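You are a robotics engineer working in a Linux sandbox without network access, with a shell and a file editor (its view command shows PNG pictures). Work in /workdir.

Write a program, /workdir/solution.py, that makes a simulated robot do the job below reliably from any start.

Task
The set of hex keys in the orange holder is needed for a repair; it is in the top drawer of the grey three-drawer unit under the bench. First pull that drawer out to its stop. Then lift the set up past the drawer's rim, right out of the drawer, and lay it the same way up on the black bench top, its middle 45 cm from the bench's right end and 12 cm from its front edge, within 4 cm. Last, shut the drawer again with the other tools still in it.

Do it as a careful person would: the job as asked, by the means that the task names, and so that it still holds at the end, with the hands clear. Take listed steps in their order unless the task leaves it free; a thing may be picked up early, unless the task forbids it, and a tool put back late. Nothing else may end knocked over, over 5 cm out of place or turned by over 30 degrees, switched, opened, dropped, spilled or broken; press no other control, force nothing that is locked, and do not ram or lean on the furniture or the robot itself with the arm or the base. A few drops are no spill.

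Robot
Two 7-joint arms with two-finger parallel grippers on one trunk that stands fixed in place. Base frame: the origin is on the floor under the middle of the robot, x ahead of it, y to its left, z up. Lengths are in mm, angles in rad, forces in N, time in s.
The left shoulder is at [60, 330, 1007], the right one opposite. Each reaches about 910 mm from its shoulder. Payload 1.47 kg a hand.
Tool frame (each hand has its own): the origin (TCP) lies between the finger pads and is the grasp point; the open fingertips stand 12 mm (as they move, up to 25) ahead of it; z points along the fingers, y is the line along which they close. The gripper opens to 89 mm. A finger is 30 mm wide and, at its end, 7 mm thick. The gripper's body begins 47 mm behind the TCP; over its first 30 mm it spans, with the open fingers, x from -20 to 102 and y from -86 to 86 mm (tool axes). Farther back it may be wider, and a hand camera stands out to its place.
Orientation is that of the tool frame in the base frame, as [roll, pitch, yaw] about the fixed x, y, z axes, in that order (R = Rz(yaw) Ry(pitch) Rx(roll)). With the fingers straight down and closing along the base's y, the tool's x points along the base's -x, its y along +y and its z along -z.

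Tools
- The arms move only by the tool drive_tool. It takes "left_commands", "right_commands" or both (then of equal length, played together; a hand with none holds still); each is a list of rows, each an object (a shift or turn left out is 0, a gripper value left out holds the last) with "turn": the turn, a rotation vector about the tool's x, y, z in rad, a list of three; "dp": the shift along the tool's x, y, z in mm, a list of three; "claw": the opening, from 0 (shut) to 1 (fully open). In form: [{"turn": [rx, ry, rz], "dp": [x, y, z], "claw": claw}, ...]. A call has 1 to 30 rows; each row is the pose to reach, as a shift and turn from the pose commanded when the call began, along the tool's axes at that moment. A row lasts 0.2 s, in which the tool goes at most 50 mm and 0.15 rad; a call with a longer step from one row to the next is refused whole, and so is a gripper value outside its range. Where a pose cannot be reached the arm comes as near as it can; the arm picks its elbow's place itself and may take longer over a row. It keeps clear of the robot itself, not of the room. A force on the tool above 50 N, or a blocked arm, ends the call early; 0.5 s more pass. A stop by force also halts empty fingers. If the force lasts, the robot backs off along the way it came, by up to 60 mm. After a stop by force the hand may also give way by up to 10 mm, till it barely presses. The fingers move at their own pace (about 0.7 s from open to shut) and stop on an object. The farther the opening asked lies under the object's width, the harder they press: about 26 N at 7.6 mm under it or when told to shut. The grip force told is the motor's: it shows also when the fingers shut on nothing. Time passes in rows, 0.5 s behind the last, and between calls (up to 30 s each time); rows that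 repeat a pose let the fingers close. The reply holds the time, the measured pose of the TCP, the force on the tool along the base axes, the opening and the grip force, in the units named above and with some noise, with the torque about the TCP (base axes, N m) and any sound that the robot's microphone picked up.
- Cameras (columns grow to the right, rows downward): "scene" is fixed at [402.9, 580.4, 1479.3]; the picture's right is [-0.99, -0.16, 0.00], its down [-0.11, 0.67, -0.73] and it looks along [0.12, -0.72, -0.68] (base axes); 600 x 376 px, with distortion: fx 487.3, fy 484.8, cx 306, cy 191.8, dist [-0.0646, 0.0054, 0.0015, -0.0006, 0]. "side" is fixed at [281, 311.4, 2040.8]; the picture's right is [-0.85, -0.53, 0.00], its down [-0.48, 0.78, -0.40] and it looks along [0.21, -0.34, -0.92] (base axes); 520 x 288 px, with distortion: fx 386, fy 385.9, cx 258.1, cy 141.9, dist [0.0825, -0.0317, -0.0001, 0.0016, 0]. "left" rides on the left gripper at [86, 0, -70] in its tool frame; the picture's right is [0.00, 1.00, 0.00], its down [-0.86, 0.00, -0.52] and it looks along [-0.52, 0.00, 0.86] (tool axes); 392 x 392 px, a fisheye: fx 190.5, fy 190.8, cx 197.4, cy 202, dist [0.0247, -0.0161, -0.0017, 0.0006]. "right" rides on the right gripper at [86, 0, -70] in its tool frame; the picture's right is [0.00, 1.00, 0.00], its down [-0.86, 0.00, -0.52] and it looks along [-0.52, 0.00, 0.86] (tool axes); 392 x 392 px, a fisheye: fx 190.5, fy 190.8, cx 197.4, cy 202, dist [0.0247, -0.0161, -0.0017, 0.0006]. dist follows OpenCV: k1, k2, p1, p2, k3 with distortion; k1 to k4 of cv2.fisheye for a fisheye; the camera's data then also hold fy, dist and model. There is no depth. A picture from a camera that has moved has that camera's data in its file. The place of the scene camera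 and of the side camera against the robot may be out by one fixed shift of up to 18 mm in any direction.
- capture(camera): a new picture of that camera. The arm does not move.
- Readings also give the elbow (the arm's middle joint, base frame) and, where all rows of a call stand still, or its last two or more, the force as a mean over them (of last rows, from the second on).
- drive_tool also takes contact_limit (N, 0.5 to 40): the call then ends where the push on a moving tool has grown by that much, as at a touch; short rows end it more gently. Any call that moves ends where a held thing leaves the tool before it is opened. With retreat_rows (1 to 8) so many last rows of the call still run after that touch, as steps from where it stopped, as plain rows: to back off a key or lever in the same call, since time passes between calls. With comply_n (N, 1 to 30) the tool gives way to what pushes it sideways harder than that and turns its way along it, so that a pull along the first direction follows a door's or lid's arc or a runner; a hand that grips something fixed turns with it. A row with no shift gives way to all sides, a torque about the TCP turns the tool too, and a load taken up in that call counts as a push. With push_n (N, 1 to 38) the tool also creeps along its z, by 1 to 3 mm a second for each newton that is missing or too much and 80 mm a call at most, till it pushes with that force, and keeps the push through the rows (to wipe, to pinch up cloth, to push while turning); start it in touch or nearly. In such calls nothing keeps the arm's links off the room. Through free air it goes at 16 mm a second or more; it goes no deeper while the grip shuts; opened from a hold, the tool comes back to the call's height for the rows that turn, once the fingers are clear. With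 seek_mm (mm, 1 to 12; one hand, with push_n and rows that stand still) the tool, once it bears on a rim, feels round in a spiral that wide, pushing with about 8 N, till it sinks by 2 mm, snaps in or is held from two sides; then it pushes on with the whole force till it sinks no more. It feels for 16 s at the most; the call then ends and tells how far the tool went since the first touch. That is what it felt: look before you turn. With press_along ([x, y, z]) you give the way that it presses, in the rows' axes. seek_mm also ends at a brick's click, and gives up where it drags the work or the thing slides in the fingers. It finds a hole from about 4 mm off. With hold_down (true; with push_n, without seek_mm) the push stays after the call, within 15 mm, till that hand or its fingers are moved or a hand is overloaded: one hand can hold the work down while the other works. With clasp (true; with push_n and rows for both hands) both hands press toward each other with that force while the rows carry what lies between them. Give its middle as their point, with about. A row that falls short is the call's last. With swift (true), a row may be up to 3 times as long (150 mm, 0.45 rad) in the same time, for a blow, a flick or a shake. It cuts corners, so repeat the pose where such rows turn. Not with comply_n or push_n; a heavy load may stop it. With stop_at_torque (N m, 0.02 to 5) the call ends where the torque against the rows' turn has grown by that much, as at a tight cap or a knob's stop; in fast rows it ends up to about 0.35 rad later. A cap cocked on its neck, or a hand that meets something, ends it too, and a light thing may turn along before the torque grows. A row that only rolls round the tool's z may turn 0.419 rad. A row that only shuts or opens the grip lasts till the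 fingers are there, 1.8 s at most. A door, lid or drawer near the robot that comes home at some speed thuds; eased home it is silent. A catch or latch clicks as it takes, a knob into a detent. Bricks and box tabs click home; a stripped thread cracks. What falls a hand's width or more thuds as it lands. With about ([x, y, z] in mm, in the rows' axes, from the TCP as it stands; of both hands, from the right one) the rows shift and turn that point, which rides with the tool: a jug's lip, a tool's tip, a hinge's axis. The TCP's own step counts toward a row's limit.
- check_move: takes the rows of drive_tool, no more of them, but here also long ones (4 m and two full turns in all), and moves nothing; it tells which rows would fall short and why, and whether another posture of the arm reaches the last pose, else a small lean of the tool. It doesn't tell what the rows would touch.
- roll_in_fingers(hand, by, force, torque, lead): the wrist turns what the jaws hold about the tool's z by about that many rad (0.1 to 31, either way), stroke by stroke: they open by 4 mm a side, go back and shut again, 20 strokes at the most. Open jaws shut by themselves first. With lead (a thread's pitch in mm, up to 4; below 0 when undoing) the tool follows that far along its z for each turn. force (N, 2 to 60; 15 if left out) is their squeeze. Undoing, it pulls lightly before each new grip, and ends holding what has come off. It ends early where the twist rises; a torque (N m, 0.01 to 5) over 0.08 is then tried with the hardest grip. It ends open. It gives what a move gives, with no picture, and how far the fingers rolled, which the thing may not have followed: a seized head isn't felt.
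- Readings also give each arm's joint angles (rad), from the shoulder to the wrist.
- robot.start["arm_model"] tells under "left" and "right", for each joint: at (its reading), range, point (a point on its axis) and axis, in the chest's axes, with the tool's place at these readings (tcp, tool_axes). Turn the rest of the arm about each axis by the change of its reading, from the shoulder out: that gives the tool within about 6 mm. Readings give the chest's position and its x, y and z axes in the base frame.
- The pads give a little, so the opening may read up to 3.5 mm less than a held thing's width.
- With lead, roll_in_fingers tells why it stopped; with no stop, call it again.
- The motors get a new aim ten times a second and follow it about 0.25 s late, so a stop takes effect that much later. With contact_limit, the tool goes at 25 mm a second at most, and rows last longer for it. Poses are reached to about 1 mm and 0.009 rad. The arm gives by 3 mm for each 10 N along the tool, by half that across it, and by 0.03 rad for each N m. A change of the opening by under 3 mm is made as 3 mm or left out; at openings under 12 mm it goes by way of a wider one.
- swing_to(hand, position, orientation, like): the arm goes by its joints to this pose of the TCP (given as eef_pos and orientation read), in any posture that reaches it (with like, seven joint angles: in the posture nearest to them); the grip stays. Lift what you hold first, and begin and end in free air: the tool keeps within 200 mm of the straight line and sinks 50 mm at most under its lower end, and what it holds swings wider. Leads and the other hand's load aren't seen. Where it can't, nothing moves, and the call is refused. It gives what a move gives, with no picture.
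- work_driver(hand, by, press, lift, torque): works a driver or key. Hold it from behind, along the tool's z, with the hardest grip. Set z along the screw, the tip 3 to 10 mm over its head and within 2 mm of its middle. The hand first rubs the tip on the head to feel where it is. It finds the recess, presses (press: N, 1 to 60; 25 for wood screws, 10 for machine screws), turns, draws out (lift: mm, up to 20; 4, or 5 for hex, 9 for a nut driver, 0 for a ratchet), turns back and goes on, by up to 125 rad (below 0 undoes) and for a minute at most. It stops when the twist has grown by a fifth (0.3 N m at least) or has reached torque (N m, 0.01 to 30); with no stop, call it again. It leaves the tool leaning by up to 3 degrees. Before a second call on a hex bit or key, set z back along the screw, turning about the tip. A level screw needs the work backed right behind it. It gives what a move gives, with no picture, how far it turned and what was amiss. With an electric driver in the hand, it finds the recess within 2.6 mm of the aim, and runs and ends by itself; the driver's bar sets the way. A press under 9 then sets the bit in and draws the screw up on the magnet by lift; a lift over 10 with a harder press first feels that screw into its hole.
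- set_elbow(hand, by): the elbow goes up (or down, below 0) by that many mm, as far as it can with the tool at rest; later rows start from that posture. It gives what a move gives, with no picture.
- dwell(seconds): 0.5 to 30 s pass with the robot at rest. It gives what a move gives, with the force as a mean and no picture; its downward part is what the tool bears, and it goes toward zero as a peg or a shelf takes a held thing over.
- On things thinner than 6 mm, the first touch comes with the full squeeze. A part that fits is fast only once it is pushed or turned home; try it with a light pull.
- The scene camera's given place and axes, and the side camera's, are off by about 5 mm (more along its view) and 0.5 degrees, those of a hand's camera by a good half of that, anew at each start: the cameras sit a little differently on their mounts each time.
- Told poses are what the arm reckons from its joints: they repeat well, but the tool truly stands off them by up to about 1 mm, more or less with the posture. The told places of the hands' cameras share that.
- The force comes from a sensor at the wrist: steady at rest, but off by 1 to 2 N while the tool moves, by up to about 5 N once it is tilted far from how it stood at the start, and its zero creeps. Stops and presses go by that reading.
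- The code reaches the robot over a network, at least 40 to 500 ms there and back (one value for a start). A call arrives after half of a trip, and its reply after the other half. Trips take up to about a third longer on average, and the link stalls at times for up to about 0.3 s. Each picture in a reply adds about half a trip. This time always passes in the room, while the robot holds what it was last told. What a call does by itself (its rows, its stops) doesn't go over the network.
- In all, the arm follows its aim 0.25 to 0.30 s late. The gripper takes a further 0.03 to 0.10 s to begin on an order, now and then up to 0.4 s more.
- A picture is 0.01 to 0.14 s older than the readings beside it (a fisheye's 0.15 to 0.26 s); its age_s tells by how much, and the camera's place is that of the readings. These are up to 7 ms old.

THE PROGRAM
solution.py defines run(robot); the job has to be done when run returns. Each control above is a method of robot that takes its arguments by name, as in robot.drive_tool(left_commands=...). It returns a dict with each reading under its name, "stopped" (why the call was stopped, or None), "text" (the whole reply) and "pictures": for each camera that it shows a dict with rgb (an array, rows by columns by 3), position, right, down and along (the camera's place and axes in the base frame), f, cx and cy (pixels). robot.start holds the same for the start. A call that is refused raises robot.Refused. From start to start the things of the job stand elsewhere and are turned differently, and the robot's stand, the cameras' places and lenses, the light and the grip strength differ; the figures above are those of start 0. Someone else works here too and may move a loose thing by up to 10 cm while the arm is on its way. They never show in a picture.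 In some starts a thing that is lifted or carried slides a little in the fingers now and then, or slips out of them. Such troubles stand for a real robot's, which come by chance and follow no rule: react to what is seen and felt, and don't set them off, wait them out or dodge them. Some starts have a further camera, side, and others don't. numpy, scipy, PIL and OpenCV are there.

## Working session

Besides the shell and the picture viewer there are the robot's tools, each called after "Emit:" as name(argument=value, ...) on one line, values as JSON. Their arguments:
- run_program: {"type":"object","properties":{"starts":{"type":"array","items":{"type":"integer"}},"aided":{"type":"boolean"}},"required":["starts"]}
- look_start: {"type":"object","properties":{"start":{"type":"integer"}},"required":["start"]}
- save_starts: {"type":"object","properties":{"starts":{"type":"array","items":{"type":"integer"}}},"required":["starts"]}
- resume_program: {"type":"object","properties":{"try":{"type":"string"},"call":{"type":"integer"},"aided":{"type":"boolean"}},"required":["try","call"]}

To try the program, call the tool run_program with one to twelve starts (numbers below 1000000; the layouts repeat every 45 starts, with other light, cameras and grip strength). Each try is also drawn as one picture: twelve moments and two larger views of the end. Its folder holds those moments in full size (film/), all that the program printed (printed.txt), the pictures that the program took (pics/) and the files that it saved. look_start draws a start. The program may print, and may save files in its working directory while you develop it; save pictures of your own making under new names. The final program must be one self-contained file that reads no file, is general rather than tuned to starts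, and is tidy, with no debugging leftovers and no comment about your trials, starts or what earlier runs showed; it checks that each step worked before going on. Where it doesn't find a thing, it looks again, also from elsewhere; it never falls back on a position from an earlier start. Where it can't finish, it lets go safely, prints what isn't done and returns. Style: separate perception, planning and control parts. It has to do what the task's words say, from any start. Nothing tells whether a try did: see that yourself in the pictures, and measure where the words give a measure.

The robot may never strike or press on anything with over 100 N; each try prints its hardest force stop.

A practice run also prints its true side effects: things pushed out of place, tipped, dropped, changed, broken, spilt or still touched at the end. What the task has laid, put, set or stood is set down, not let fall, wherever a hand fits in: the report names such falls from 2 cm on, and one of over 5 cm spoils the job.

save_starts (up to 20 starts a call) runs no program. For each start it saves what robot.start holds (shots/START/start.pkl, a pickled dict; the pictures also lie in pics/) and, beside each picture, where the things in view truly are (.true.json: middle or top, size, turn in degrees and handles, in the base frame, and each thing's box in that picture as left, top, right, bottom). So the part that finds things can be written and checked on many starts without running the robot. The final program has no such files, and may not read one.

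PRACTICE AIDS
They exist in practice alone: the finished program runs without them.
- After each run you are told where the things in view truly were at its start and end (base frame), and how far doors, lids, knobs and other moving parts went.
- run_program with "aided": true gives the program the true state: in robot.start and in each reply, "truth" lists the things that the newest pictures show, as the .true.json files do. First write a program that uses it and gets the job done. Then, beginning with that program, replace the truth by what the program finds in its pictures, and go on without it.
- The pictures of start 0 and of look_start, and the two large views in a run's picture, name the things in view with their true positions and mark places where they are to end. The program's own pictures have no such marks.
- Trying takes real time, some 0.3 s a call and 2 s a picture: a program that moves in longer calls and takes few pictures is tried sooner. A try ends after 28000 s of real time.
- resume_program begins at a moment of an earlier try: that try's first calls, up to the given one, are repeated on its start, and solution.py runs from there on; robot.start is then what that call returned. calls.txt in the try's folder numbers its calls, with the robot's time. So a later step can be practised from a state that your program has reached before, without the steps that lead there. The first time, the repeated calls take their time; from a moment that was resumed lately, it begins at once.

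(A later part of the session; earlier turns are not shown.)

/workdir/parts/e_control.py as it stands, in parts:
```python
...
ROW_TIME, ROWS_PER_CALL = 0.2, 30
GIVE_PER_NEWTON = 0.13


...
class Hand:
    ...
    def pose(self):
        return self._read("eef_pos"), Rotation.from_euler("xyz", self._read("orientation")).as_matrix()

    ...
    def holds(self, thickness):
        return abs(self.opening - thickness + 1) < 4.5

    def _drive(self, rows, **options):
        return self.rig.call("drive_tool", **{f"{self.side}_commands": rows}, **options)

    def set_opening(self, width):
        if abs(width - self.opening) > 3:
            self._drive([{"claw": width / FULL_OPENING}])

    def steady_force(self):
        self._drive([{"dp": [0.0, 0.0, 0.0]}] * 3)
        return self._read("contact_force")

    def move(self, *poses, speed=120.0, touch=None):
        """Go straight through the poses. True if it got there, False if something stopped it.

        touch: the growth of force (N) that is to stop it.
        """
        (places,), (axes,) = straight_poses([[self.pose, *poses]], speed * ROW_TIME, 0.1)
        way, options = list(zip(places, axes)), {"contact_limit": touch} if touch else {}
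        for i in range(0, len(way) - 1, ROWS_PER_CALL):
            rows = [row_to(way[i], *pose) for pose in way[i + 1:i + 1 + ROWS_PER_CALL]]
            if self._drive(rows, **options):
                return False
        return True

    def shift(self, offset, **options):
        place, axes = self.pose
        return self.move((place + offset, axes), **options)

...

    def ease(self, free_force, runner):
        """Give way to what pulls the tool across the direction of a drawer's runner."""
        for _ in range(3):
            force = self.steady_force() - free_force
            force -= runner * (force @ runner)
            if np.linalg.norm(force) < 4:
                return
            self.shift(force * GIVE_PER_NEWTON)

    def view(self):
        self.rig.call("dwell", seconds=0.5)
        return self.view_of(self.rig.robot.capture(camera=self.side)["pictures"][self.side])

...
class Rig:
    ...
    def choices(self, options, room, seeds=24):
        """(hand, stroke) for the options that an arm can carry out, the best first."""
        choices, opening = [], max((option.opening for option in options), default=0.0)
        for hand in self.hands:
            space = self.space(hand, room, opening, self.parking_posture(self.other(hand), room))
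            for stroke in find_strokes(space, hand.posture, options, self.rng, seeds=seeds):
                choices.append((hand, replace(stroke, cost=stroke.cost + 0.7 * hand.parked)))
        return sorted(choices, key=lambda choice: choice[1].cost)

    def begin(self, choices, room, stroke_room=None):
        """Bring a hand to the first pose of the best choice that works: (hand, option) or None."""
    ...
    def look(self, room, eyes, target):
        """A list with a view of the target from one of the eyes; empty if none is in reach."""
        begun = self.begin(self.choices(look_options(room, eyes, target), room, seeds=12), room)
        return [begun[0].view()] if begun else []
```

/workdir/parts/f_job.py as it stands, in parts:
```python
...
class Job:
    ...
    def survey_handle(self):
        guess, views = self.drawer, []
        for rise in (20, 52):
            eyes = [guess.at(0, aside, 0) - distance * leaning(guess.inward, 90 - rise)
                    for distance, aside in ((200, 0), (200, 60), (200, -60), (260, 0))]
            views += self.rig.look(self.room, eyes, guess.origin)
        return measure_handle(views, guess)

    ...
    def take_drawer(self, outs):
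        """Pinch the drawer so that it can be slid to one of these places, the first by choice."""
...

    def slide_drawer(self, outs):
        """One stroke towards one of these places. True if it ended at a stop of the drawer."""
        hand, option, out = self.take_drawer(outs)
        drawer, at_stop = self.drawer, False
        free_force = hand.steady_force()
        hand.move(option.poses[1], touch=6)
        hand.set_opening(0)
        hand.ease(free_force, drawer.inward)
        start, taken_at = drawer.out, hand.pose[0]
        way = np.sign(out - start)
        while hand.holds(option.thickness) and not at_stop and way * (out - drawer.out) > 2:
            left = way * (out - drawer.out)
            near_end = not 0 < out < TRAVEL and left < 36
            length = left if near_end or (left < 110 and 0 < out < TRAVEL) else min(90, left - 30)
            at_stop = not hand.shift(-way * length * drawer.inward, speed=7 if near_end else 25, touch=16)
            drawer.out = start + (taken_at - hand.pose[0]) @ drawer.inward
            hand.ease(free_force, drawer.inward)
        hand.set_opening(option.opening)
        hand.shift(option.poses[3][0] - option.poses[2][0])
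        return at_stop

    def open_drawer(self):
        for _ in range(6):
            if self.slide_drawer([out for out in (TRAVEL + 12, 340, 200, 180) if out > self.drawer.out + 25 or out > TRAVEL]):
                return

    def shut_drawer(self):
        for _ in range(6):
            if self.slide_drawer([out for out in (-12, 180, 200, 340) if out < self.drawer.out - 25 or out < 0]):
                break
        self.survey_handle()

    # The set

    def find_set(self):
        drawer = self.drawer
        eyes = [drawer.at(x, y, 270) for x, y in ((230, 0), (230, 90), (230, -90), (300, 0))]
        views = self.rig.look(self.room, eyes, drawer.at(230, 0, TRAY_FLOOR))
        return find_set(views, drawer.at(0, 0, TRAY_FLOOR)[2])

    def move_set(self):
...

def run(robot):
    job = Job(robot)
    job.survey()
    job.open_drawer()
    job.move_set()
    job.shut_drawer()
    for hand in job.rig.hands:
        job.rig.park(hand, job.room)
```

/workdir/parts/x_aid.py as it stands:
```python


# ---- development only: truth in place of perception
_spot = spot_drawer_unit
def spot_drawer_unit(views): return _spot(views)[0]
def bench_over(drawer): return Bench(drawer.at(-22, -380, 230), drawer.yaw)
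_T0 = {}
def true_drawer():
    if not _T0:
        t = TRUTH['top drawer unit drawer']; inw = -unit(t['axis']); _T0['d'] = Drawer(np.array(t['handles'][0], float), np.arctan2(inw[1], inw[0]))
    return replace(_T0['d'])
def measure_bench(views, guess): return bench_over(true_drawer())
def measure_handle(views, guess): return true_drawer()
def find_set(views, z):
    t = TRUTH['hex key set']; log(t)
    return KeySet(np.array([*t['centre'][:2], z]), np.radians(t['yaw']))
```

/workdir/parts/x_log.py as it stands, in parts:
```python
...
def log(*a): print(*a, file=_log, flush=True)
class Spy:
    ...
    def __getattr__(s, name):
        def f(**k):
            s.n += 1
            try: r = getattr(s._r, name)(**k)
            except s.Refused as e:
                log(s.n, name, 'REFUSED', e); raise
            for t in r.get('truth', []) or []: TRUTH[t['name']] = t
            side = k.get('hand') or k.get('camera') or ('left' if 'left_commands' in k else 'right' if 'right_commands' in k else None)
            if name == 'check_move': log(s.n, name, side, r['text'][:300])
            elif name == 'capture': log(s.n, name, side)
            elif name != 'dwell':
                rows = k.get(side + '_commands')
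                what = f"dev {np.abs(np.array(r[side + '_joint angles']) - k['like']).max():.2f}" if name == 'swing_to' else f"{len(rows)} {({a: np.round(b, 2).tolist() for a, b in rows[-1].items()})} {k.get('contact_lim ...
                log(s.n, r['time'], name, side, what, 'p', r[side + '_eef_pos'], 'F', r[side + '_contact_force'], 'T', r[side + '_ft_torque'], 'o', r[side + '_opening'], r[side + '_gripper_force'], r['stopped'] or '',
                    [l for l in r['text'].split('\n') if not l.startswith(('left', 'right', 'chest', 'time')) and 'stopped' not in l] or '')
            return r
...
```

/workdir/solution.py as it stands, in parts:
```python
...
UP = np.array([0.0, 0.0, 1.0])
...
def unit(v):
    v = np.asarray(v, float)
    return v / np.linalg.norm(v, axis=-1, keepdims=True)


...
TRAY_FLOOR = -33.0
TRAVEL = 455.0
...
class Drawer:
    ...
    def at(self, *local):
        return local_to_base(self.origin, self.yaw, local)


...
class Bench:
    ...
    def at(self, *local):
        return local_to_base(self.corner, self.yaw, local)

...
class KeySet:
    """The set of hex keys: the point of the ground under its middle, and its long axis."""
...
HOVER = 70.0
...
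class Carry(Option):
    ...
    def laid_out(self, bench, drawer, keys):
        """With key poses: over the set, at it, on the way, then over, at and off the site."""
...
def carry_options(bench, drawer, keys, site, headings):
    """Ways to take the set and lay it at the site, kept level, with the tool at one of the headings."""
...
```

```bash
cd /workdir && cut -c1-330 runs/007_start1/log.txt | sed 's/drive_tool/dt/'
```

```text
  >> spot_drawer_unit Drawer(handle=array([ 740., -125.,  570.]), yaw=np.float64(-0.05235987755982989), out=0.0)
1 3.7 swing_to left dev 0.02 p [415.3, 353.0, 1119.4] F [-0.1, -0.5, -0.2] T [0.07, -0.02, 0.0] o 88.8 0.0  
2 5.1 swing_to left dev 0.02 p [258.7, 559.8, 1119.2] F [-0.2, -0.3, 0.0] T [0.05, -0.02, 0.0] o 88.8 0.0  
3 6.6 swing_to right dev 0.02 p [617.7, -328.3, 1007.6] F [-0.3, -0.5, 0.1] T [0.05, -0.03, -0.01] o 88.8 0.0  
4 8.2 swing_to right dev 0.01 p [666.7, -369.2, 1017.6] F [-0.5, 0.5, 0.3] T [-0.07, -0.06, -0.03] o 88.8 0.0  
5 9.7 swing_to right dev 0.04 p [710.9, -422.0, 1033.0] F [-1.2, 0.7, 0.1] T [-0.08, -0.13, -0.06] o 88.8 0.1  
7 capture right
8 12.7 swing_to right dev 0.02 p [644.5, -174.7, 1059.3] F [-0.1, 0.3, -0.3] T [-0.02, -0.01, -0.01] o 88.8 0.0  
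10 capture right
  >> measure_bench Bench(corner=array([ 720., -500.,  800.]), yaw=np.float64(-0.0))
11 16.1 swing_to right dev 0.01 p [693.3, -178.1, 925.6] F [0.0, -0.2, 0.2] T [0.04, 0.01, 0.01] o 88.8 0.0  
12 17.8 swing_to right dev 0.01 p [659.7, -76.9, 807.5] F [0.0, 0.0, 0.3] T [0.0, 0.05, 0.0] o 88.8 0.1  
13 18.9 swing_to right dev 0.01 p [653.3, -103.3, 703.6] F [-0.9, -0.5, -0.4] T [0.05, -0.12, 0.04] o 88.8 0.1  
14 20.0 swing_to right dev 0.02 p [662.2, -128.4, 637.4] F [-0.1, -0.5, -0.2] T [0.06, 0.0, 0.05] o 88.8 0.1  
16 capture right
17 23.2 swing_to right dev 0.02 p [650.7, -210.5, 717.7] F [0.0, 0.1, -0.2] T [0.0, -0.02, 0.0] o 88.8 0.2  
18 24.4 swing_to right dev 0.03 p [631.3, -256.2, 773.5] F [-0.5, 0.3, -0.1] T [-0.05, -0.04, -0.01] o 88.8 0.1  
19 26.2 swing_to right dev 0.05 p [520.2, -505.9, 964.9] F [0.6, -0.7, -0.4] T [0.07, 0.08, 0.01] o 88.8 0.0  
20 27.9 swing_to right dev 0.03 p [259.5, -560.1, 1119.8] F [0.1, -0.5, 0.2] T [0.08, 0.03, 0.01] o 88.8 0.1  
21 30.6 swing_to left dev 0.05 p [499.6, 496.5, 924.6] F [-1.0, -0.2, 0.4] T [0.01, -0.14, -0.03] o 88.8 0.1  
22 32.3 swing_to left dev 0.01 p [519.0, 286.3, 618.9] F [-0.5, -0.2, -0.1] T [0.02, -0.06, -0.01] o 88.8 0.1  
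23 34.0 swing_to left dev 0.01 p [640.0, 66.9, 600.5] F [1.4, -1.0, -0.8] T [0.1, 0.15, -0.01] o 88.8 0.0  
24 36.3 swing_to left dev 0.07 p [673.4, -85.5, 637.5] F [2.8, -2.1, -2.2] T [0.01, 0.03, -0.01] o 88.8 0.0  
26 capture left
  >> measure_handle Drawer(handle=array([ 742., -120.,  570.]), yaw=np.float64(-0.0), out=0.0)
27 40.0 swing_to left dev 0.06 p [502.1, -207.5, 627.2] F [2.5, -1.4, -1.8] T [0.0, 0.23, -0.19] o 88.8 0.1  
28 42.2 swing_to left dev 0.02 p [609.5, -65.7, 737.9] F [1.4, -0.5, -0.9] T [0.03, 0.16, -0.06] o 88.8 0.1  
29 43.6 swing_to left dev 0.03 p [642.2, 140.8, 869.4] F [0.6, -0.7, -0.3] T [0.11, 0.08, 0.02] o 88.8 0.1  
30 45.1 swing_to left dev 0.06 p [531.1, 434.1, 1042.6] F [0.0, 0.3, 0.0] T [-0.04, 0.0, 0.0] o 88.8 0.0  
31 47.5 swing_to left dev 0.01 p [260.1, 559.4, 1119.7] F [-0.4, -0.3, -0.2] T [0.05, -0.07, 0.0] o 88.8 0.1  
32 48.8 dt right 1 {'claw': 0.38}  p [259.5, -560.1, 1119.7] F [0.1, -0.2, 0.1] T [0.03, 0.02, -0.01] o 34.0 0.1  
33 50.5 swing_to right dev 0.04 p [417.7, -575.9, 1195.1] F [0.1, -0.3, 0.2] T [0.06, 0.02, -0.01] o 34.0 0.0  
34 52.1 swing_to right dev 0.01 p [611.8, -481.3, 1118.8] F [0.3, -0.1, 0.2] T [0.05, 0.03, -0.01] o 34.0 0.1  
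35 53.8 swing_to right dev 0.01 p [649.8, -371.7, 795.5] F [0.2, -0.1, 0.5] T [0.05, 0.07, -0.01] o 34.0 0.0  
36 54.8 swing_to right dev 0.01 p [646.3, -341.9, 754.5] F [0.5, -0.4, 0.2] T [0.06, 0.06, 0.01] o 34.0 0.1  
37 56.4 swing_to right dev 0.04 p [651.8, -109.2, 552.9] F [-0.1, -0.2, 0.2] T [0.01, 0.02, 0.02] o 34.0 0.0  
38 57.5 swing_to right dev 0.05 p [697.0, -119.3, 600.6] F [0.2, 0.0, 0.4] T [0.01, 0.04, -0.01] o 34.0 0.1  
39 check_move right every row is in reach
40 59.0 dt right 3 {'dp': [0.0, 0.0, 0.0]}  p [697.4, -119.3, 601.0] F [-0.3, -0.1, 0.1] T [0.01, -0.01, 0.01] o 34.0 0.1  
41 61.5 dt right 2 {'dp': [0.69, -0.25, 45.31], 'turn': [0.0, -0.0, 0.0]} 6 p [734.9, -120.7, 575.2] F [-0.1, 0.0, 0.2] T [0.0, 0.03, 0.01] o 34.0 0.0  
42 62.6 dt right 1 {'claw': 0.0}  p [734.5, -120.5, 574.9] F [-0.7, -0.2, 0.3] T [-0.02, -0.01, 0.14] o 11.6 27.6  
43 64.0 dt right 3 {'dp': [0.0, 0.0, 0.0]}  p [734.6, -120.6, 574.9] F [-1.0, 0.0, 0.3] T [-0.02, 0.02, 0.15] o 11.6 27.8  
44 68.5 dt right 19 {'dp': [-0.16, 51.72, -73.65], 'turn': [0.0, 0.0, 0.0]} 16 p [648.0, -120.4, 575.0] F [4.7, 1.8, 0.1] T [-0.11, 0.01, 0.04] o 11.6 28.3  
45 69.8 dt right 3 {'dp': [0.0, 0.0, 0.0]}  p [647.6, -120.4, 575.1] F [3.2, 0.1, 0.1] T [-0.09, 0.02, 0.15] o 11.6 28.1  
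46 73.9 dt right 17 {'dp': [-0.15, 47.72, -68.4], 'turn': [0.0, 0.0, 0.0]} 16 p [564.5, -120.7, 575.4] F [3.5, -0.3, 0.1] T [-0.1, 0.02, 0.16] o 11.6 27.7  
47 75.3 dt right 3 {'dp': [0.0, 0.0, 0.0]}  p [564.3, -120.7, 575.5] F [3.1, -0.5, 0.2] T [-0.11, 0.0, 0.16] o 11.6 27.6  
48 77.2 dt right 6 {'dp': [-0.05, 17.11, -24.52], 'turn': [0.0, 0.0, 0.0]} 16 p [535.3, -120.5, 575.7] F [3.3, 0.9, 0.2] T [-0.49, -0.05, -0.23] o 11.6 28.2  
49 78.5 dt right 3 {'dp': [0.0, 0.0, 0.0]}  p [535.2, -120.5, 575.7] F [3.4, 0.8, 0.3] T [-0.49, -0.03, -0.22] o 11.6 27.8  
50 79.8 dt right 1 {'claw': 0.38}  p [532.2, -120.4, 575.0] F [0.1, 0.2, 0.1] T [-0.01, 0.02, -0.02] o 34.4 0.0  
51 81.0 dt right 2 {'dp': [-0.09, -0.16, -45.0], 'turn': [0.0, 0.0, 0.0]}  p [495.0, -120.1, 600.9] F [0.2, -0.4, 0.7] T [0.02, 0.1, 0.03] o 34.4 0.1  
52 82.7 swing_to right dev 0.05 p [500.4, -156.8, 630.6] F [0.2, 0.1, 0.3] T [-0.01, 0.05, -0.03] o 34.4 0.0  
53 84.1 swing_to right dev 0.02 p [535.5, -223.0, 708.1] F [0.3, -0.5, 0.5] T [0.08, 0.07, 0.02] o 34.4 0.0  
54 85.6 swing_to right dev 0.02 p [566.8, -188.9, 698.9] F [0.4, -0.3, 0.4] T [0.07, 0.05, 0.0] o 34.4 0.0  
55 87.0 swing_to right dev 0.02 p [608.5, -139.1, 699.1] F [0.1, -0.2, 0.0] T [0.04, 0.02, 0.0] o 34.4 0.0  
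56 88.1 swing_to right dev 0.03 p [602.4, -131.1, 693.9] F [0.3, -0.3, 0.5] T [0.05, 0.04, -0.01] o 34.4 0.0  
57 89.2 swing_to right dev 0.04 p [590.6, -119.7, 686.5] F [0.6, 0.0, 0.3] T [-0.01, 0.09, -0.01] o 34.4 0.1  
58 90.3 dt right 1 {'claw': 0.45}  p [590.5, -119.7, 686.7] F [0.3, 0.0, 0.1] T [0.01, 0.05, 0.0] o 40.4 0.1  
59 check_move right every row is in reach
60 91.8 dt right 3 {'dp': [0.0, 0.0, 0.0]}  p [590.5, -119.7, 686.7] F [0.4, -0.2, 0.3] T [0.02, 0.05, 0.0] o 40.4 0.0  
61 94.4 dt right 2 {'dp': [-0.35, 0.27, 44.7], 'turn': [-0.0, -0.0, 0.0]} 6 p [590.9, -120.4, 641.9] F [0.1, -0.3, 0.1] T [0.03, 0.02, 0.0] o 40.4 0.1  
62 95.7 dt right 1 {'claw': 0.0}  p [590.8, -120.4, 642.2] F [0.0, 0.2, 0.4] T [-0.21, 0.13, -0.08] o 18.0 28.6  
63 97.0 dt right 3 {'dp': [0.0, 0.0, 0.0]}  p [590.8, -120.4, 642.2] F [0.0, 0.2, 0.1] T [0.04, -0.21, -0.12] o 18.0 27.6  
64 101.5 dt right 19 {'dp': [0.2, -90.0, 0.32], 'turn': [0.0, 0.0, 0.0]} 16 p [504.4, -120.6, 642.2] F [4.1, -0.1, 0.2] T [0.12, 0.0, 0.05] o 18.0 28.1  
65 102.8 dt right 3 {'dp': [0.0, 0.0, 0.0]}  p [504.1, -120.6, 642.2] F [3.6, -0.4, 0.2] T [0.16, 0.05, 0.03] o 18.0 28.1  
66 107.4 dt right 19 {'dp': [0.11, -90.0, -0.32], 'turn': [0.0, 0.0, 0.0]} 16 p [414.2, -120.8, 642.1] F [4.1, -0.8, 0.3] T [0.03, -0.12, -0.05] o 18.0 28.3  
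67 108.7 dt right 3 {'dp': [0.0, 0.0, 0.0]}  p [413.9, -120.7, 642.1] F [3.7, -0.6, 0.3] T [0.02, -0.3, -0.08] o 18.0 27.4  
68 112.0 dt right 13 {'dp': [0.07, -61.1, -0.22], 'turn': [0.0, 0.0, 0.0]} 16 p [353.5, -120.6, 642.4] F [4.9, -2.1, 0.4] T [0.04, 0.03, 0.11] o 18.0 27.5  
69 113.3 dt right 3 {'dp': [0.0, 0.0, 0.0]}  p [353.0, -120.7, 642.1] F [4.6, -2.6, 0.2] T [0.03, 0.21, 0.1] o 18.0 27.9  
70 118.5 dt right 22 {'dp': [0.04, -30.4, -0.11], 'turn': [0.0, 0.0, 0.0]} 16 p [333.6, -120.7, 642.3] F [18.9, -1.4, 0.2] T [0.09, 0.11, 0.32] o 18.0 27.6  
71 119.8 dt right 3 {'dp': [0.0, 0.0, 0.0]}  p [333.6, -120.7, 642.3] F [18.9, -1.5, 0.2] T [0.08, 0.12, 0.35] o 18.0 28.1  
72 122.1 dt right 8 {'dp': [0.0, -10.5, -0.16], 'turn': [0.0, 0.0, 0.0]} 16 p [333.3, -120.7, 642.2] F [32.1, 1.6, -4.0] T [0.16, 0.08, 0.54] o 18.0 27.7  
73 123.4 dt right 3 {'dp': [0.0, 0.0, 0.0]}  p [333.3, -120.7, 642.2] F [31.9, 1.5, -4.2] T [0.18, 0.06, 0.49] o 18.0 27.6  
74 124.4 dt right 1 {'dp': [0.22, -0.02, 0.59], 'turn': [0.0, 0.0, 0.0]}  p [333.2, -120.7, 642.2] F [33.1, -0.7, -3.0] T [0.14, 0.06, 0.64] o 18.0 27.8  
75 125.7 dt right 3 {'dp': [0.0, 0.0, 0.0]}  p [333.2, -120.7, 642.2] F [32.8, -0.7, -3.7] T [0.15, -0.09, 0.47] o 18.0 28.1  
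76 126.6 dt right 1 {'dp': [-0.07, -0.02, 0.52], 'turn': [0.0, 0.0, 0.0]}  p [333.2, -120.7, 642.2] F [32.7, -1.2, -0.6] T [0.01, 0.01, 0.52] o 18.0 27.6  
77 128.0 dt right 3 {'dp': [0.0, 0.0, 0.0]}  p [333.2, -120.7, 642.2] F [32.5, -1.4, -0.7] T [0.13, 0.01, 0.6] o 18.0 27.6  
78 130.3 dt right 8 {'dp': [0.02, -10.19, -0.34], 'turn': [0.0, 0.0, 0.0]} 16 p [332.8, -120.6, 642.2] F [44.2, 1.0, -5.0] T [0.16, -0.05, 0.67] o 18.0 27.8  
79 131.7 dt right 3 {'dp': [0.0, 0.0, 0.0]}  p [332.8, -120.6, 642.2] F [44.2, 1.4, -5.2] T [0.21, -0.1, 0.73] o 18.0 27.5  
80 132.6 dt right 1 {'dp': [0.2, -0.03, 0.72], 'turn': [0.0, 0.0, 0.0]}  p [332.7, -120.6, 642.2] F [45.5, 1.3, -5.1] T [0.22, -0.06, 0.77] o 18.0 27.8  
81 133.9 dt right 3 {'dp': [0.0, 0.0, 0.0]}  p [332.7, -120.6, 642.2] F [45.4, 1.2, -5.2] T [0.24, -0.07, 0.77] o 18.0 27.6  
82 134.8 dt right 1 {'dp': [0.18, -0.03, 0.72], 'turn': [0.0, 0.0, 0.0]}  p [332.7, -120.6, 642.1] F [44.8, -1.4, -1.6] T [0.24, -0.08, 0.78] o 18.0 27.9  
83 136.1 dt right 3 {'dp': [0.0, 0.0, 0.0]}  p [332.7, -120.6, 642.1] F [44.8, -1.2, -1.6] T [0.22, -0.07, 0.75] o 18.0 28.1  
84 137.8 dt right 7 {'dp': [0.0, -9.69, -0.46], 'turn': [0.0, 0.0, 0.0]} 16 p [332.8, -120.6, 642.1] F [2.1, 0.0, 1.3] T [-0.06, 0.22, 0.04] o 18.4 28.1 stopped in row 5 (right hand): the force on the tool passed its limit at 52 N (the readings are from after the stop); the commanded pose is now the measured one ['stops 
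85 139.1 dt right 3 {'dp': [0.0, 0.0, 0.0]}  p [332.9, -120.6, 642.1] F [3.8, 0.1, 1.5] T [-0.07, 0.43, 0.05] o 18.4 28.4  ['stops so far: 1, the hardest at 52 N']
86 140.2 dt right 1 {'claw': 0.45}  p [331.8, -120.8, 642.0] F [0.5, -0.2, 0.4] T [0.02, 0.08, 0.0] o 40.4 0.0  ['stops so far: 1, the hardest at 52 N']
87 141.4 dt right 2 {'dp': [0.22, 2.5, -44.93], 'turn': [0.0, 0.0, 0.0]}  p [332.1, -120.8, 686.8] F [0.1, -0.2, 0.0] T [0.02, 0.02, -0.01] o 40.4 0.1  ['stops so far: 1, the hardest at 52 N']
88 142.5 swing_to right dev 0.01 p [334.7, -115.6, 689.4] F [0.1, -0.2, 0.0] T [0.03, 0.02, -0.01] o 40.4 0.1  ['stops so far: 1, the hardest at 52 N']
89 144.0 swing_to right dev 0.03 p [438.3, -117.5, 723.1] F [0.2, -0.5, -0.5] T [0.1, 0.0, 0.02] o 40.4 0.1  ['stops so far: 1, the hardest at 52 N']
90 145.1 swing_to right dev 0.21 p [494.7, -151.7, 735.2] F [-0.3, -0.1, 0.3] T [-0.02, -0.02, -0.02] o 40.4 0.1  ['stops so far: 1, the hardest at 52 N']
91 146.5 dt right 1 {'claw': 1.0}  p [494.5, -151.6, 735.2] F [0.1, 0.1, 0.5] T [-0.04, 0.04, -0.01] o 88.8 0.1  ['stops so far: 1, the hardest at 52 N']
93 capture right
{'name': 'hex key set', 'centre': [435.0, -54.0, 551.0], 'size': [105.0, 36.0, 28.0], 'yaw': -87.0, 'tilt': 0, 'foot_top_z': [537.0, 565.0]}
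  >> find_set KeySet(foot=array([435., -54., 537.]), yaw=np.float64(-1.5184364492350666))
94 153.6 dt right 1 {'claw': 0.61}  p [494.5, -151.6, 735.2] F [0.2, 0.1, 0.4] T [-0.05, 0.03, 0.0] o 54.0 0.1  ['stops so far: 1, the hardest at 52 N']
95 155.1 swing_to right dev 0.01 p [435.8, -61.1, 641.7] F [0.2, -0.3, 0.1] T [0.02, 0.0, 0.01] o 54.0 0.0  ['stops so far: 1, the hardest at 52 N']
96 check_move right every row is in reach
98 capture right
{'name': 'hex key set', 'centre': [435.0, -54.0, 551.0], 'size': [105.0, 36.0, 28.0], 'yaw': -87.0, 'tilt': 0, 'foot_top_z': [537.0, 565.0]}
  >> find_set KeySet(foot=array([435., -54., 537.]), yaw=np.float64(-1.5184364492350666))
99 157.8 dt right 1 {'dp': [-0.26, -0.41, 0.33], 'turn': [-0.0, -0.0, -0.0]}  p [434.7, -61.2, 640.8] F [0.0, -0.3, 0.2] T [0.02, -0.01, 0.0] o 54.0 0.0  ['stops so far: 1, the hardest at 52 N']
100 161.2 dt right 3 {'dp': [-40.11, 0.77, 56.54], 'turn': [-0.0, -0.0, -0.0]} 5 p [435.5, -62.2, 571.1] F [0.1, -0.2, 0.2] T [-0.01, 0.01, 0.0] o 54.0 0.0  ['stops so far: 1, the hardest at 52 N']
101 163.2 dt right 1 {'claw': 0.0}  p [435.7, -62.3, 571.3] F [0.0, -0.6, -0.1] T [0.17, -0.03, -0.05] o 36.0 27.8  ['stops so far: 1, the hardest at 52 N']
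103 capture right
104 171.1 dt right 29 {'dp': [160.41, 399.17, -250.28], 'turn': [-0.68, -0.0, 0.98]}  p [834.7, -53.4, 869.6] F [0.0, 0.1, -1.5] T [-0.04, 0.03, -0.02] o 36.0 27.9  ['stops so far: 1, the hardest at 52 N']
106 capture right
107 174.3 dt right 1 {'dp': [-14.21, -0.69, 18.65], 'turn': [0.0, 0.0, -0.0]} 4 p [833.5, -53.2, 845.9] F [0.3, -0.5, -2.0] T [0.06, 0.04, 0.04] o 36.0 28.0  ['stops so far: 1, the hardest at 52 N']
108 177.6 dt right 16 {'dp': [-12.64, 0.08, 18.01], 'turn': [0.0, 0.0, 0.0]} 4 p [833.4, -53.0, 834.3] F [-0.1, -0.3, 0.6] T [-0.01, 0.02, 0.03] o 36.0 27.3 stopped in row 13 (right hand): the force on the tool changed by as much as was asked; the commanded pose now lies on the row's line, as far along as the tool got ['
109 178.7 dt right 1 {'claw': 0.61}  p [833.4, -53.0, 834.3] F [0.1, -0.3, 0.4] T [0.02, 0.05, 0.02] o 54.5 0.1  ['stops so far: 1, the hardest at 52 N']
110 180.2 dt right 3 {'dp': [40.09, 0.1, -57.6], 'turn': [-0.0, -0.0, 0.0]}  p [832.8, -53.4, 904.7] F [0.2, 0.5, 0.1] T [-0.06, 0.03, -0.03] o 54.5 0.0  ['stops so far: 1, the hardest at 52 N']
112 capture right
{'name': 'hex key set', 'centre': [841.0, -50.0, 814.0], 'size': [105.0, 36.0, 28.0], 'yaw': -155.0, 'tilt': 0, 'foot_top_z': [800.0, 828.0]}
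  >> find_set KeySet(foot=array([841., -50., 800.]), yaw=np.float64(-2.705260340591211))
113 183.7 dt right 1 {'claw': 0.45}  p [832.7, -53.4, 904.7] F [0.3, 0.0, -0.1] T [0.0, 0.02, 0.0] o 40.4 0.0  ['stops so far: 1, the hardest at 52 N']
114 185.4 swing_to right dev 0.02 p [771.8, -107.3, 883.7] F [-0.2, -0.2, 0.2] T [0.03, -0.01, 0.02] o 40.4 0.0  ['stops so far: 1, the hardest at 52 N']
115 187.0 swing_to right dev 0.03 p [680.5, -171.0, 852.6] F [0.5, -0.4, 0.5] T [0.04, 0.1, 0.02] o 40.4 0.0  ['stops so far: 1, the hardest at 52 N']
116 188.8 swing_to right dev 0.03 p [332.1, -120.2, 687.2] F [0.3, -0.3, 0.3] T [0.02, 0.04, 0.0] o 40.4 0.1  ['stops so far: 1, the hardest at 52 N']
117 check_move right every row is in reach
118 190.3 dt right 3 {'dp': [0.0, 0.0, 0.0]}  p [332.7, -119.9, 687.3] F [0.1, -0.3, 0.1] T [0.03, 0.02, 0.0] o 40.4 0.1  ['stops so far: 1, the hardest at 52 N']
119 192.9 dt right 2 {'dp': [-0.19, -0.02, 45.3], 'turn': [0.0, -0.0, -0.0]} 6 p [333.1, -120.1, 641.2] F [0.2, -0.4, 0.3] T [0.05, 0.02, 0.01] o 40.4 0.1  ['stops so far: 1, the hardest at 52 N']
120 194.2 dt right 1 {'claw': 0.0}  p [334.6, -120.2, 641.3] F [3.3, 0.1, 0.1] T [0.02, -0.1, 0.13] o 18.0 28.0  ['stops so far: 1, the hardest at 52 N']
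121 195.5 dt right 3 {'dp': [0.0, 0.0, 0.0]}  p [334.5, -120.2, 641.3] F [3.8, -0.4, 0.2] T [0.03, 0.15, 0.17] o 18.0 28.2  ['stops so far: 1, the hardest at 52 N']
122 200.0 dt right 19 {'dp': [-0.02, 90.0, 0.32], 'turn': [0.0, 0.0, 0.0]} 16 p [419.1, -120.1, 641.4] F [-4.2, -0.8, 3.8] T [-0.35, 0.21, -0.11] o 18.0 27.5  ['stops so far: 1, the hardest at 52 N']
123 201.4 dt right 3 {'dp': [0.0, 0.0, 0.0]}  p [419.3, -120.1, 641.4] F [-3.5, -0.7, 2.6] T [0.1, 0.13, -0.02] o 18.0 27.9  ['stops so far: 1, the hardest at 52 N']
124 205.9 dt right 19 {'dp': [-0.2, 90.0, -0.59], 'turn': [0.0, 0.0, 0.0]} 16 p [508.8, -120.2, 641.4] F [-4.2, -0.9, 1.6] T [-0.27, 0.21, -0.16] o 18.0 27.6  ['stops so far: 1, the hardest at 52 N']
125 207.2 dt right 3 {'dp': [0.0, 0.0, 0.0]}  p [509.2, -120.2, 641.3] F [-3.7, -0.8, 1.1] T [-0.13, 0.07, -0.06] o 18.0 28.1  ['stops so far: 1, the hardest at 52 N']
126 212.1 dt right 21 {'dp': [-0.23, 103.0, -0.68], 'turn': [0.0, 0.0, 0.0]} 16 p [612.3, -120.2, 641.2] F [-4.1, -1.0, 0.8] T [-0.13, 0.01, -0.14] o 18.0 27.8  ['stops so far: 1, the hardest at 52 N']
127 213.4 dt right 3 {'dp': [0.0, 0.0, 0.0]}  p [612.6, -120.2, 641.2] F [-3.2, -1.3, -0.1] T [0.35, 0.01, 0.09] o 18.0 28.0  ['stops so far: 1, the hardest at 52 N']
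128 214.6 dt right 1 {'claw': 0.45}  p [615.5, -119.9, 642.4] F [0.2, -0.2, 0.1] T [0.01, 0.04, 0.0] o 39.6 0.1  ['stops so far: 1, the hardest at 52 N']
129 215.9 dt right 2 {'dp': [-0.09, 0.16, -45.0], 'turn': [0.0, 0.0, 0.0]}  p [615.8, -120.2, 688.0] F [0.3, -0.4, 0.0] T [0.04, 0.04, 0.0] o 39.6 0.0  ['stops so far: 1, the hardest at 52 N']
130 217.3 dt right 1 {'claw': 0.38}  p [615.8, -120.0, 687.8] F [0.1, -0.2, -0.2] T [0.02, 0.02, 0.01] o 34.0 0.1  ['stops so far: 1, the hardest at 52 N']
131 218.7 swing_to right dev 0.01 p [601.7, 14.9, 719.9] F [0.3, -0.3, 0.1] T [0.04, 0.04, 0.01] o 33.5 0.1  ['stops so far: 1, the hardest at 52 N']
132 219.8 swing_to right dev 0.04 p [559.6, 45.6, 693.2] F [-0.4, -0.6, 0.5] T [0.05, -0.07, -0.03] o 33.5 0.0  ['stops so far: 1, the hardest at 52 N']
133 221.3 swing_to right dev 0.04 p [508.9, -9.6, 621.3] F [0.2, -0.2, 0.2] T [0.03, 0.03, 0.0] o 33.5 0.0  ['stops so far: 1, the hardest at 52 N']
134 222.9 swing_to right dev 0.04 p [496.2, -51.2, 599.4] F [0.2, -0.3, -0.2] T [0.03, 0.02, 0.01] o 33.5 0.1  ['stops so far: 1, the hardest at 52 N']
135 224.4 swing_to right dev 0.04 p [478.1, -60.3, 603.1] F [0.2, -0.1, 0.0] T [0.0, 0.02, 0.0] o 34.0 0.1  ['stops so far: 1, the hardest at 52 N']
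136 225.5 swing_to right dev 0.05 p [518.8, -120.1, 601.7] F [0.4, 0.1, -0.1] T [-0.02, 0.0, -0.02] o 34.0 0.1  ['stops so far: 1, the hardest at 52 N']
137 check_move right every row is in reach
138 227.1 dt right 3 {'dp': [0.0, 0.0, 0.0]}  p [518.5, -119.8, 601.6] F [0.0, 0.1, -0.2] T [-0.02, -0.02, -0.02] o 33.5 0.0  ['stops so far: 1, the hardest at 52 N']
139 229.6 dt right 2 {'dp': [0.27, 0.63, 45.17], 'turn': [0.0, 0.0, 0.0]} 6 p [554.9, -120.9, 574.9] F [0.0, 0.1, 0.2] T [-0.01, 0.02, -0.02] o 33.5 0.0  ['stops so far: 1, the hardest at 52 N']
140 230.9 dt right 1 {'claw': 0.0}  p [556.3, -120.7, 576.3] F [1.6, -0.3, 3.4] T [-0.06, -0.06, -0.06] o 11.6 28.1  ['stops so far: 1, the hardest at 52 N']
141 232.2 dt right 3 {'dp': [0.0, 0.0, 0.0]}  p [556.3, -120.7, 576.3] F [1.8, -0.2, 3.1] T [-0.03, -0.05, -0.02] o 11.6 28.2  ['stops so far: 1, the hardest at 52 N']
142 236.8 dt right 19 {'dp': [0.16, -51.28, 73.96], 'turn': [0.0, 0.0, 0.0]} 16 p [643.1, -120.8, 576.3] F [-4.1, -1.9, 6.8] T [0.09, -0.01, 0.04] o 11.6 27.9  ['stops so far: 1, the hardest at 52 N']
143 238.2 dt right 3 {'dp': [0.0, 0.0, 0.0]}  p [643.2, -120.8, 576.3] F [-3.7, -1.9, 6.5] T [0.09, 0.0, 0.07] o 11.6 28.0  ['stops so far: 1, the hardest at 52 N']
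144 239.1 dt right 1 {'dp': [0.26, -0.71, -0.5], 'turn': [0.0, 0.0, 0.0]}  p [643.2, -120.8, 576.3] F [-3.7, -1.9, 6.2] T [0.09, -0.03, 0.05] o 11.6 27.8  ['stops so far: 1, the hardest at 52 N']
145 240.4 dt right 3 {'dp': [0.0, 0.0, 0.0]}  p [643.3, -120.8, 576.3] F [-3.7, -1.7, 6.3] T [0.08, -0.03, 0.03] o 11.6 28.1  ['stops so far: 1, the hardest at 52 N']
146 241.3 dt right 1 {'dp': [0.23, -0.69, -0.48], 'turn': [0.0, 0.0, 0.0]}  p [643.4, -120.8, 576.3] F [-3.5, -1.7, 5.1] T [0.11, -0.05, 0.04] o 11.6 28.1  ['stops so far: 1, the hardest at 52 N']
147 242.7 dt right 3 {'dp': [0.0, 0.0, 0.0]}  p [643.5, -120.8, 576.3] F [-3.3, -1.6, 4.8] T [0.09, -0.01, 0.03] o 11.6 27.7  ['stops so far: 1, the hardest at 52 N']
148 243.6 dt right 1 {'dp': [0.22, -0.53, -0.37], 'turn': [0.0, 0.0, 0.0]}  p [643.5, -120.8, 576.3] F [-0.9, 1.2, 1.0] T [0.18, 0.02, 0.11] o 11.6 27.7  ['stops so far: 1, the hardest at 52 N']
149 247.3 dt right 15 {'dp': [0.13, -42.87, 61.18], 'turn': [0.0, 0.0, 0.0]} 16 p [719.0, -120.7, 576.1] F [-1.4, 2.0, 0.3] T [0.11, -0.05, 0.09] o 11.6 28.0  ['stops so far: 1, the hardest at 52 N']
150 248.6 dt right 3 {'dp': [0.0, 0.0, 0.0]}  p [719.5, -120.7, 576.1] F [-1.0, 2.6, 0.2] T [0.11, -0.04, 0.09] o 11.6 27.7  ['stops so far: 1, the hardest at 52 N']
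151 252.6 dt right 21 {'dp': [0.08, -16.53, 23.59], 'turn': [0.0, 0.0, 0.0]} 16 p [732.7, -120.9, 576.2] F [-1.6, 1.8, 1.0] T [-0.14, 0.04, -0.16] o 11.6 27.8 stopped in row 16 (right hand): the force on the tool changed by as much as was asked; the commanded pose now lies on the row's line, as far along as the tool got 
152 253.9 dt right 3 {'dp': [0.0, 0.0, 0.0]}  p [732.6, -120.9, 576.2] F [1.0, 3.1, -1.9] T [-0.15, 0.0, 0.04] o 11.6 28.3  ['stops so far: 1, the hardest at 52 N']
153 256.1 dt right 1 {'claw': 0.38}  p [732.6, -120.9, 576.2] F [-0.3, 0.0, -0.2] T [-0.01, -0.04, -0.01] o 34.4 0.1  ['stops so far: 1, the hardest at 52 N']
154 257.3 dt right 2 {'dp': [-0.19, 0.11, -45.0], 'turn': [0.0, 0.0, 0.0]}  p [695.7, -121.6, 602.7] F [0.1, -0.1, 0.1] T [0.0, 0.02, 0.01] o 34.4 0.1  ['stops so far: 1, the hardest at 52 N']
155 258.6 swing_to right dev 0.01 p [660.4, -156.0, 555.9] F [-0.6, -0.4, -0.4] T [0.04, -0.1, 0.04] o 34.4 0.2  ['stops so far: 1, the hardest at 52 N']
156 259.5 swing_to right dev 0.03 p [649.0, -164.3, 544.1] F [0.2, 0.0, 0.3] T [0.0, 0.04, 0.0] o 34.4 0.0  ['stops so far: 1, the hardest at 52 N']
157 261.2 swing_to right dev 0.03 p [659.6, -99.9, 632.6] F [-0.1, -0.1, 0.0] T [0.0, 0.0, 0.01] o 34.4 0.0  ['stops so far: 1, the hardest at 52 N']
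158 262.5 dt right 1 {'claw': 1.0}  p [659.7, -100.1, 632.7] F [0.0, -0.1, 0.0] T [0.01, 0.0, 0.01] o 88.8 0.1  ['stops so far: 1, the hardest at 52 N']
160 capture right
161 265.8 swing_to right dev 0.01 p [564.8, -42.4, 568.5] F [0.5, -0.9, 0.1] T [0.1, 0.06, 0.04] o 88.8 0.1  ['stops so far: 1, the hardest at 52 N']
162 267.8 swing_to right dev 0.03 p [666.7, -153.9, 635.2] F [-0.1, -0.1, 0.3] T [-0.02, 0.02, -0.01] o 88.8 0.1  ['stops so far: 1, the hardest at 52 N']
164 capture right
  >> measure_handle Drawer(handle=array([ 742., -120.,  570.]), yaw=np.float64(-0.0), out=0.0)
165 271.1 swing_to right dev 0.04 p [609.9, -78.7, 723.8] F [0.0, -0.1, -0.5] T [0.04, -0.02, 0.02] o 88.8 0.1  ['stops so far: 1, the hardest at 52 N']
166 272.6 swing_to right dev 0.03 p [646.4, -168.3, 913.9] F [0.3, -0.3, 0.1] T [0.02, 0.04, 0.0] o 88.8 0.0  ['stops so far: 1, the hardest at 52 N']
167 274.2 swing_to right dev 0.03 p [587.0, -289.4, 1081.7] F [0.0, -0.1, 0.1] T [0.01, 0.02, 0.0] o 88.8 0.0  ['stops so far: 1, the hardest at 52 N']
168 275.9 swing_to right dev 0.02 p [434.9, -447.6, 1170.1] F [0.4, -0.1, 0.0] T [0.01, 0.06, -0.03] o 88.8 0.0  ['stops so far: 1, the hardest at 52 N']
169 277.6 swing_to right dev 0.03 p [259.7, -559.8, 1120.1] F [0.3, -0.1, 0.2] T [0.01, 0.04, -0.01] o 88.8 0.0  ['stops so far: 1, the hardest at 52 N']
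```

View /workdir/runs/007_start1/film.png

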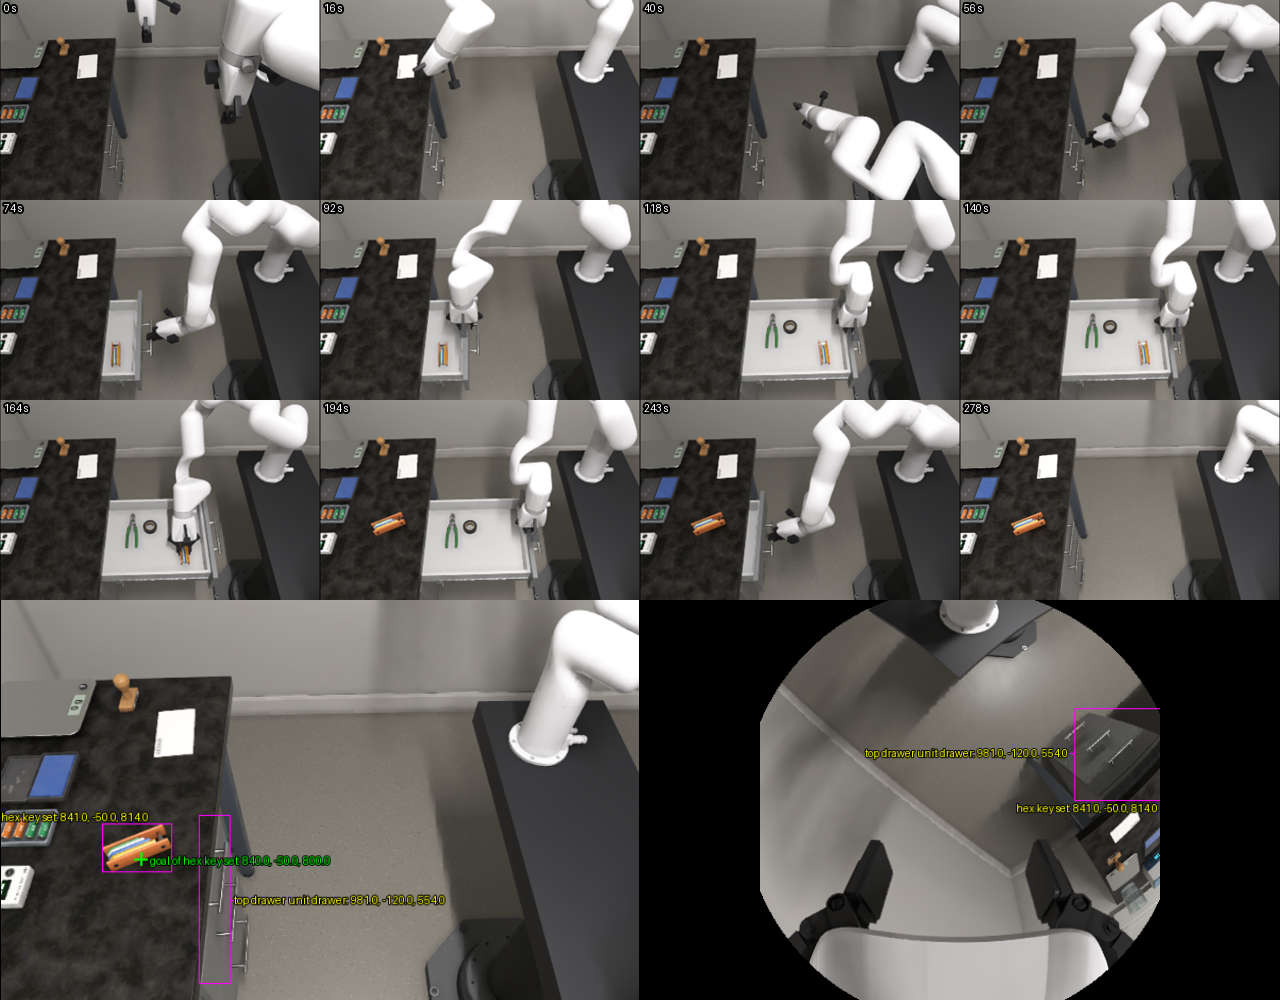

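```bash
cd /workdir && python3 - <<'E'
s=open('parts/e_control.py').read()
a=s.index('    def ease(self'); b=s.index('    def view(self)')
s=s[:a]+s[b:]
a=s.index('    def steady_force(self'); b=s.index('    def move(self')
s=s[:a]+s[b:]
s=s.replace('GIVE_PER_NEWTON = 0.13\n','').replace('0.7 * hand.parked','1.5 * hand.parked')
open('parts/e_control.py','w').write(s)
s=open('parts/f_job.py').read()
a=s.index('    def slide_drawer(self'); b=s.index('def run(robot)')
s=s[:a]+'''    def slide_drawer(self, outs):
        """One stroke towards one of these places. True if it ended at a stop of the drawer."""
        hand, option, out = self.take_drawer(outs)
        drawer, start, at_stop = self.drawer, self.drawer.out, False
        held = hand.move(option.poses[1], touch=6) and hand.grip(option.thickness)
        if held:
            taken_at = hand.pose[0]
            if 0 < out < TRAVEL:
                legs = [(out, 25)]
            else:
                legs = [(out - 40 * np.sign(out - start), 25), (out + 25 * np.sign(out - start), 10)]
            for goal, speed in legs:
                if not at_stop and (goal - drawer.out) * (out - start) > 0:
                    at_stop = not hand.shift((drawer.out - goal) * drawer.inward, speed=speed, touch=16)
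                    drawer.out = start + (taken_at - hand.pose[0]) @ drawer.inward
            held = hand.holds(option.thickness)
        hand.set_opening(option.opening)
        hand.shift(option.poses[3][0] - option.poses[2][0])
        log("slide", held, at_stop, drawer.out)
        return held and at_stop

    def open_drawer(self):
        for _ in range(6):
            if self.slide_drawer([TRAVEL + 5] + [out for out in (340, 200, 180) if out > self.drawer.out + 25]):
                return

    def shut_drawer(self):
        for _ in range(6):
            if self.slide_drawer([-5] + [out for out in (180, 200, 340) if out < self.drawer.out - 25]):
                break
        self.survey_handle()

    # The set

    def find_set(self):
        drawer = self.drawer
        eyes = [drawer.at(x, y, 270) for x, y in ((230, 0), (230, 90), (230, -90), (300, 0))]
        views = self.rig.look(self.room, eyes, drawer.at(230, 0, TRAY_FLOOR))
        return find_set(views, drawer.at(0, 0, TRAY_FLOOR)[2])

    def carries(self, keys):
        headings = self.bench.yaw + np.radians(np.arange(-75, 76, 25))
        choices = []
        for short, cost in ((0, 0.0), (15, 1.5)):
            options = carry_options(self.bench, self.drawer, keys, self.bench.goal - short * unit(self.bench.goal * [1, 1, 0]), headings)
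            choices += self.rig.choices([replace(o, cost=o.cost + cost) for o in options], self.room, seeds=12)
        return sorted(choices, key=lambda c: c[1].cost)

    def carry(self, keys):
        hand, carry = self.rig.begin(self.carries(keys), self.room)
        print("carry", hand.side, carry.tilt, carry.along, np.degrees(carry.swivel).round(), round(carry.cost, 1))
        seen = find_set([hand.view()], keys.foot[2])
        if np.linalg.norm(seen.foot - keys.foot) > 15:
            print("moved", seen, keys)
            return False
        carry = carry.laid_out(self.bench, self.drawer, seen)
        hand.move(carry.poses[0])
        there = hand.move(carry.poses[1], touch=5)
        keys = find_set([hand.view()], keys.foot[2])
        if not there or np.linalg.norm(seen.foot - keys.foot) > 8 or not hand.grip(carry.thickness):
            print("missed", there, seen, keys)
            hand.set_opening(carry.opening)
            hand.move(carry.poses[0])
            return False
        hand.view()
        ok = hand.move(*carry.poses[2:-2])
        find_set([hand.view()], 0)
        if not hand.holds(carry.thickness):
            print("slipped", ok, TRUTH["hex key set"])
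            self.rig.robot.capture(camera="scene")
            return False
        if hand.move((carry.poses[-2][0] + 12 * UP, carry.poses[-2][1]), touch=4):
            hand.shift(-24 * UP, speed=8, touch=4)
        hand.set_opening(carry.opening)
        hand.shift(HOVER * UP)
        find_set([hand.view()], self.bench.corner[2])
        return True

    def move_set(self):
        for _ in range(4):
            if self.carry(self.find_set()):
                return


'''+s[b:]
open('parts/f_job.py','w').write(s)
s=open('parts/e_control.py').read()
s=s.replace('''    def move(self, *poses''','''    def grip(self, thickness):
        """Shut the fingers. True if they stopped on something this thick."""
        self.set_opening(0.0)
        return self.holds(thickness)

    def move(self, *poses''')
open('parts/e_control.py','w').write(s)
s=open('parts/x_aid.py').read()
s=s.replace("KeySet(np.array([*t['centre'][:2], z])","KeySet(np.array([*t['centre'][:2], t['foot_top_z'][0]])")
open('parts/x_aid.py','w').write(s)
s=open('parts/x_log.py').read()
s=s.replace("and 'stopped' not in l]","and 'stopped' not in l and 'stops so far' not in l]").replace("r['stopped'] or ''","(r['stopped'] or '')[:110]")
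open('parts/x_log.py','w').write(s)
E
cat parts/{a_head,b_percep,c_plan,d_task,e_control,f_job,x_log,x_aid}.py > solution.py; python3 -c "import solution"
```

```text
(no output)
```

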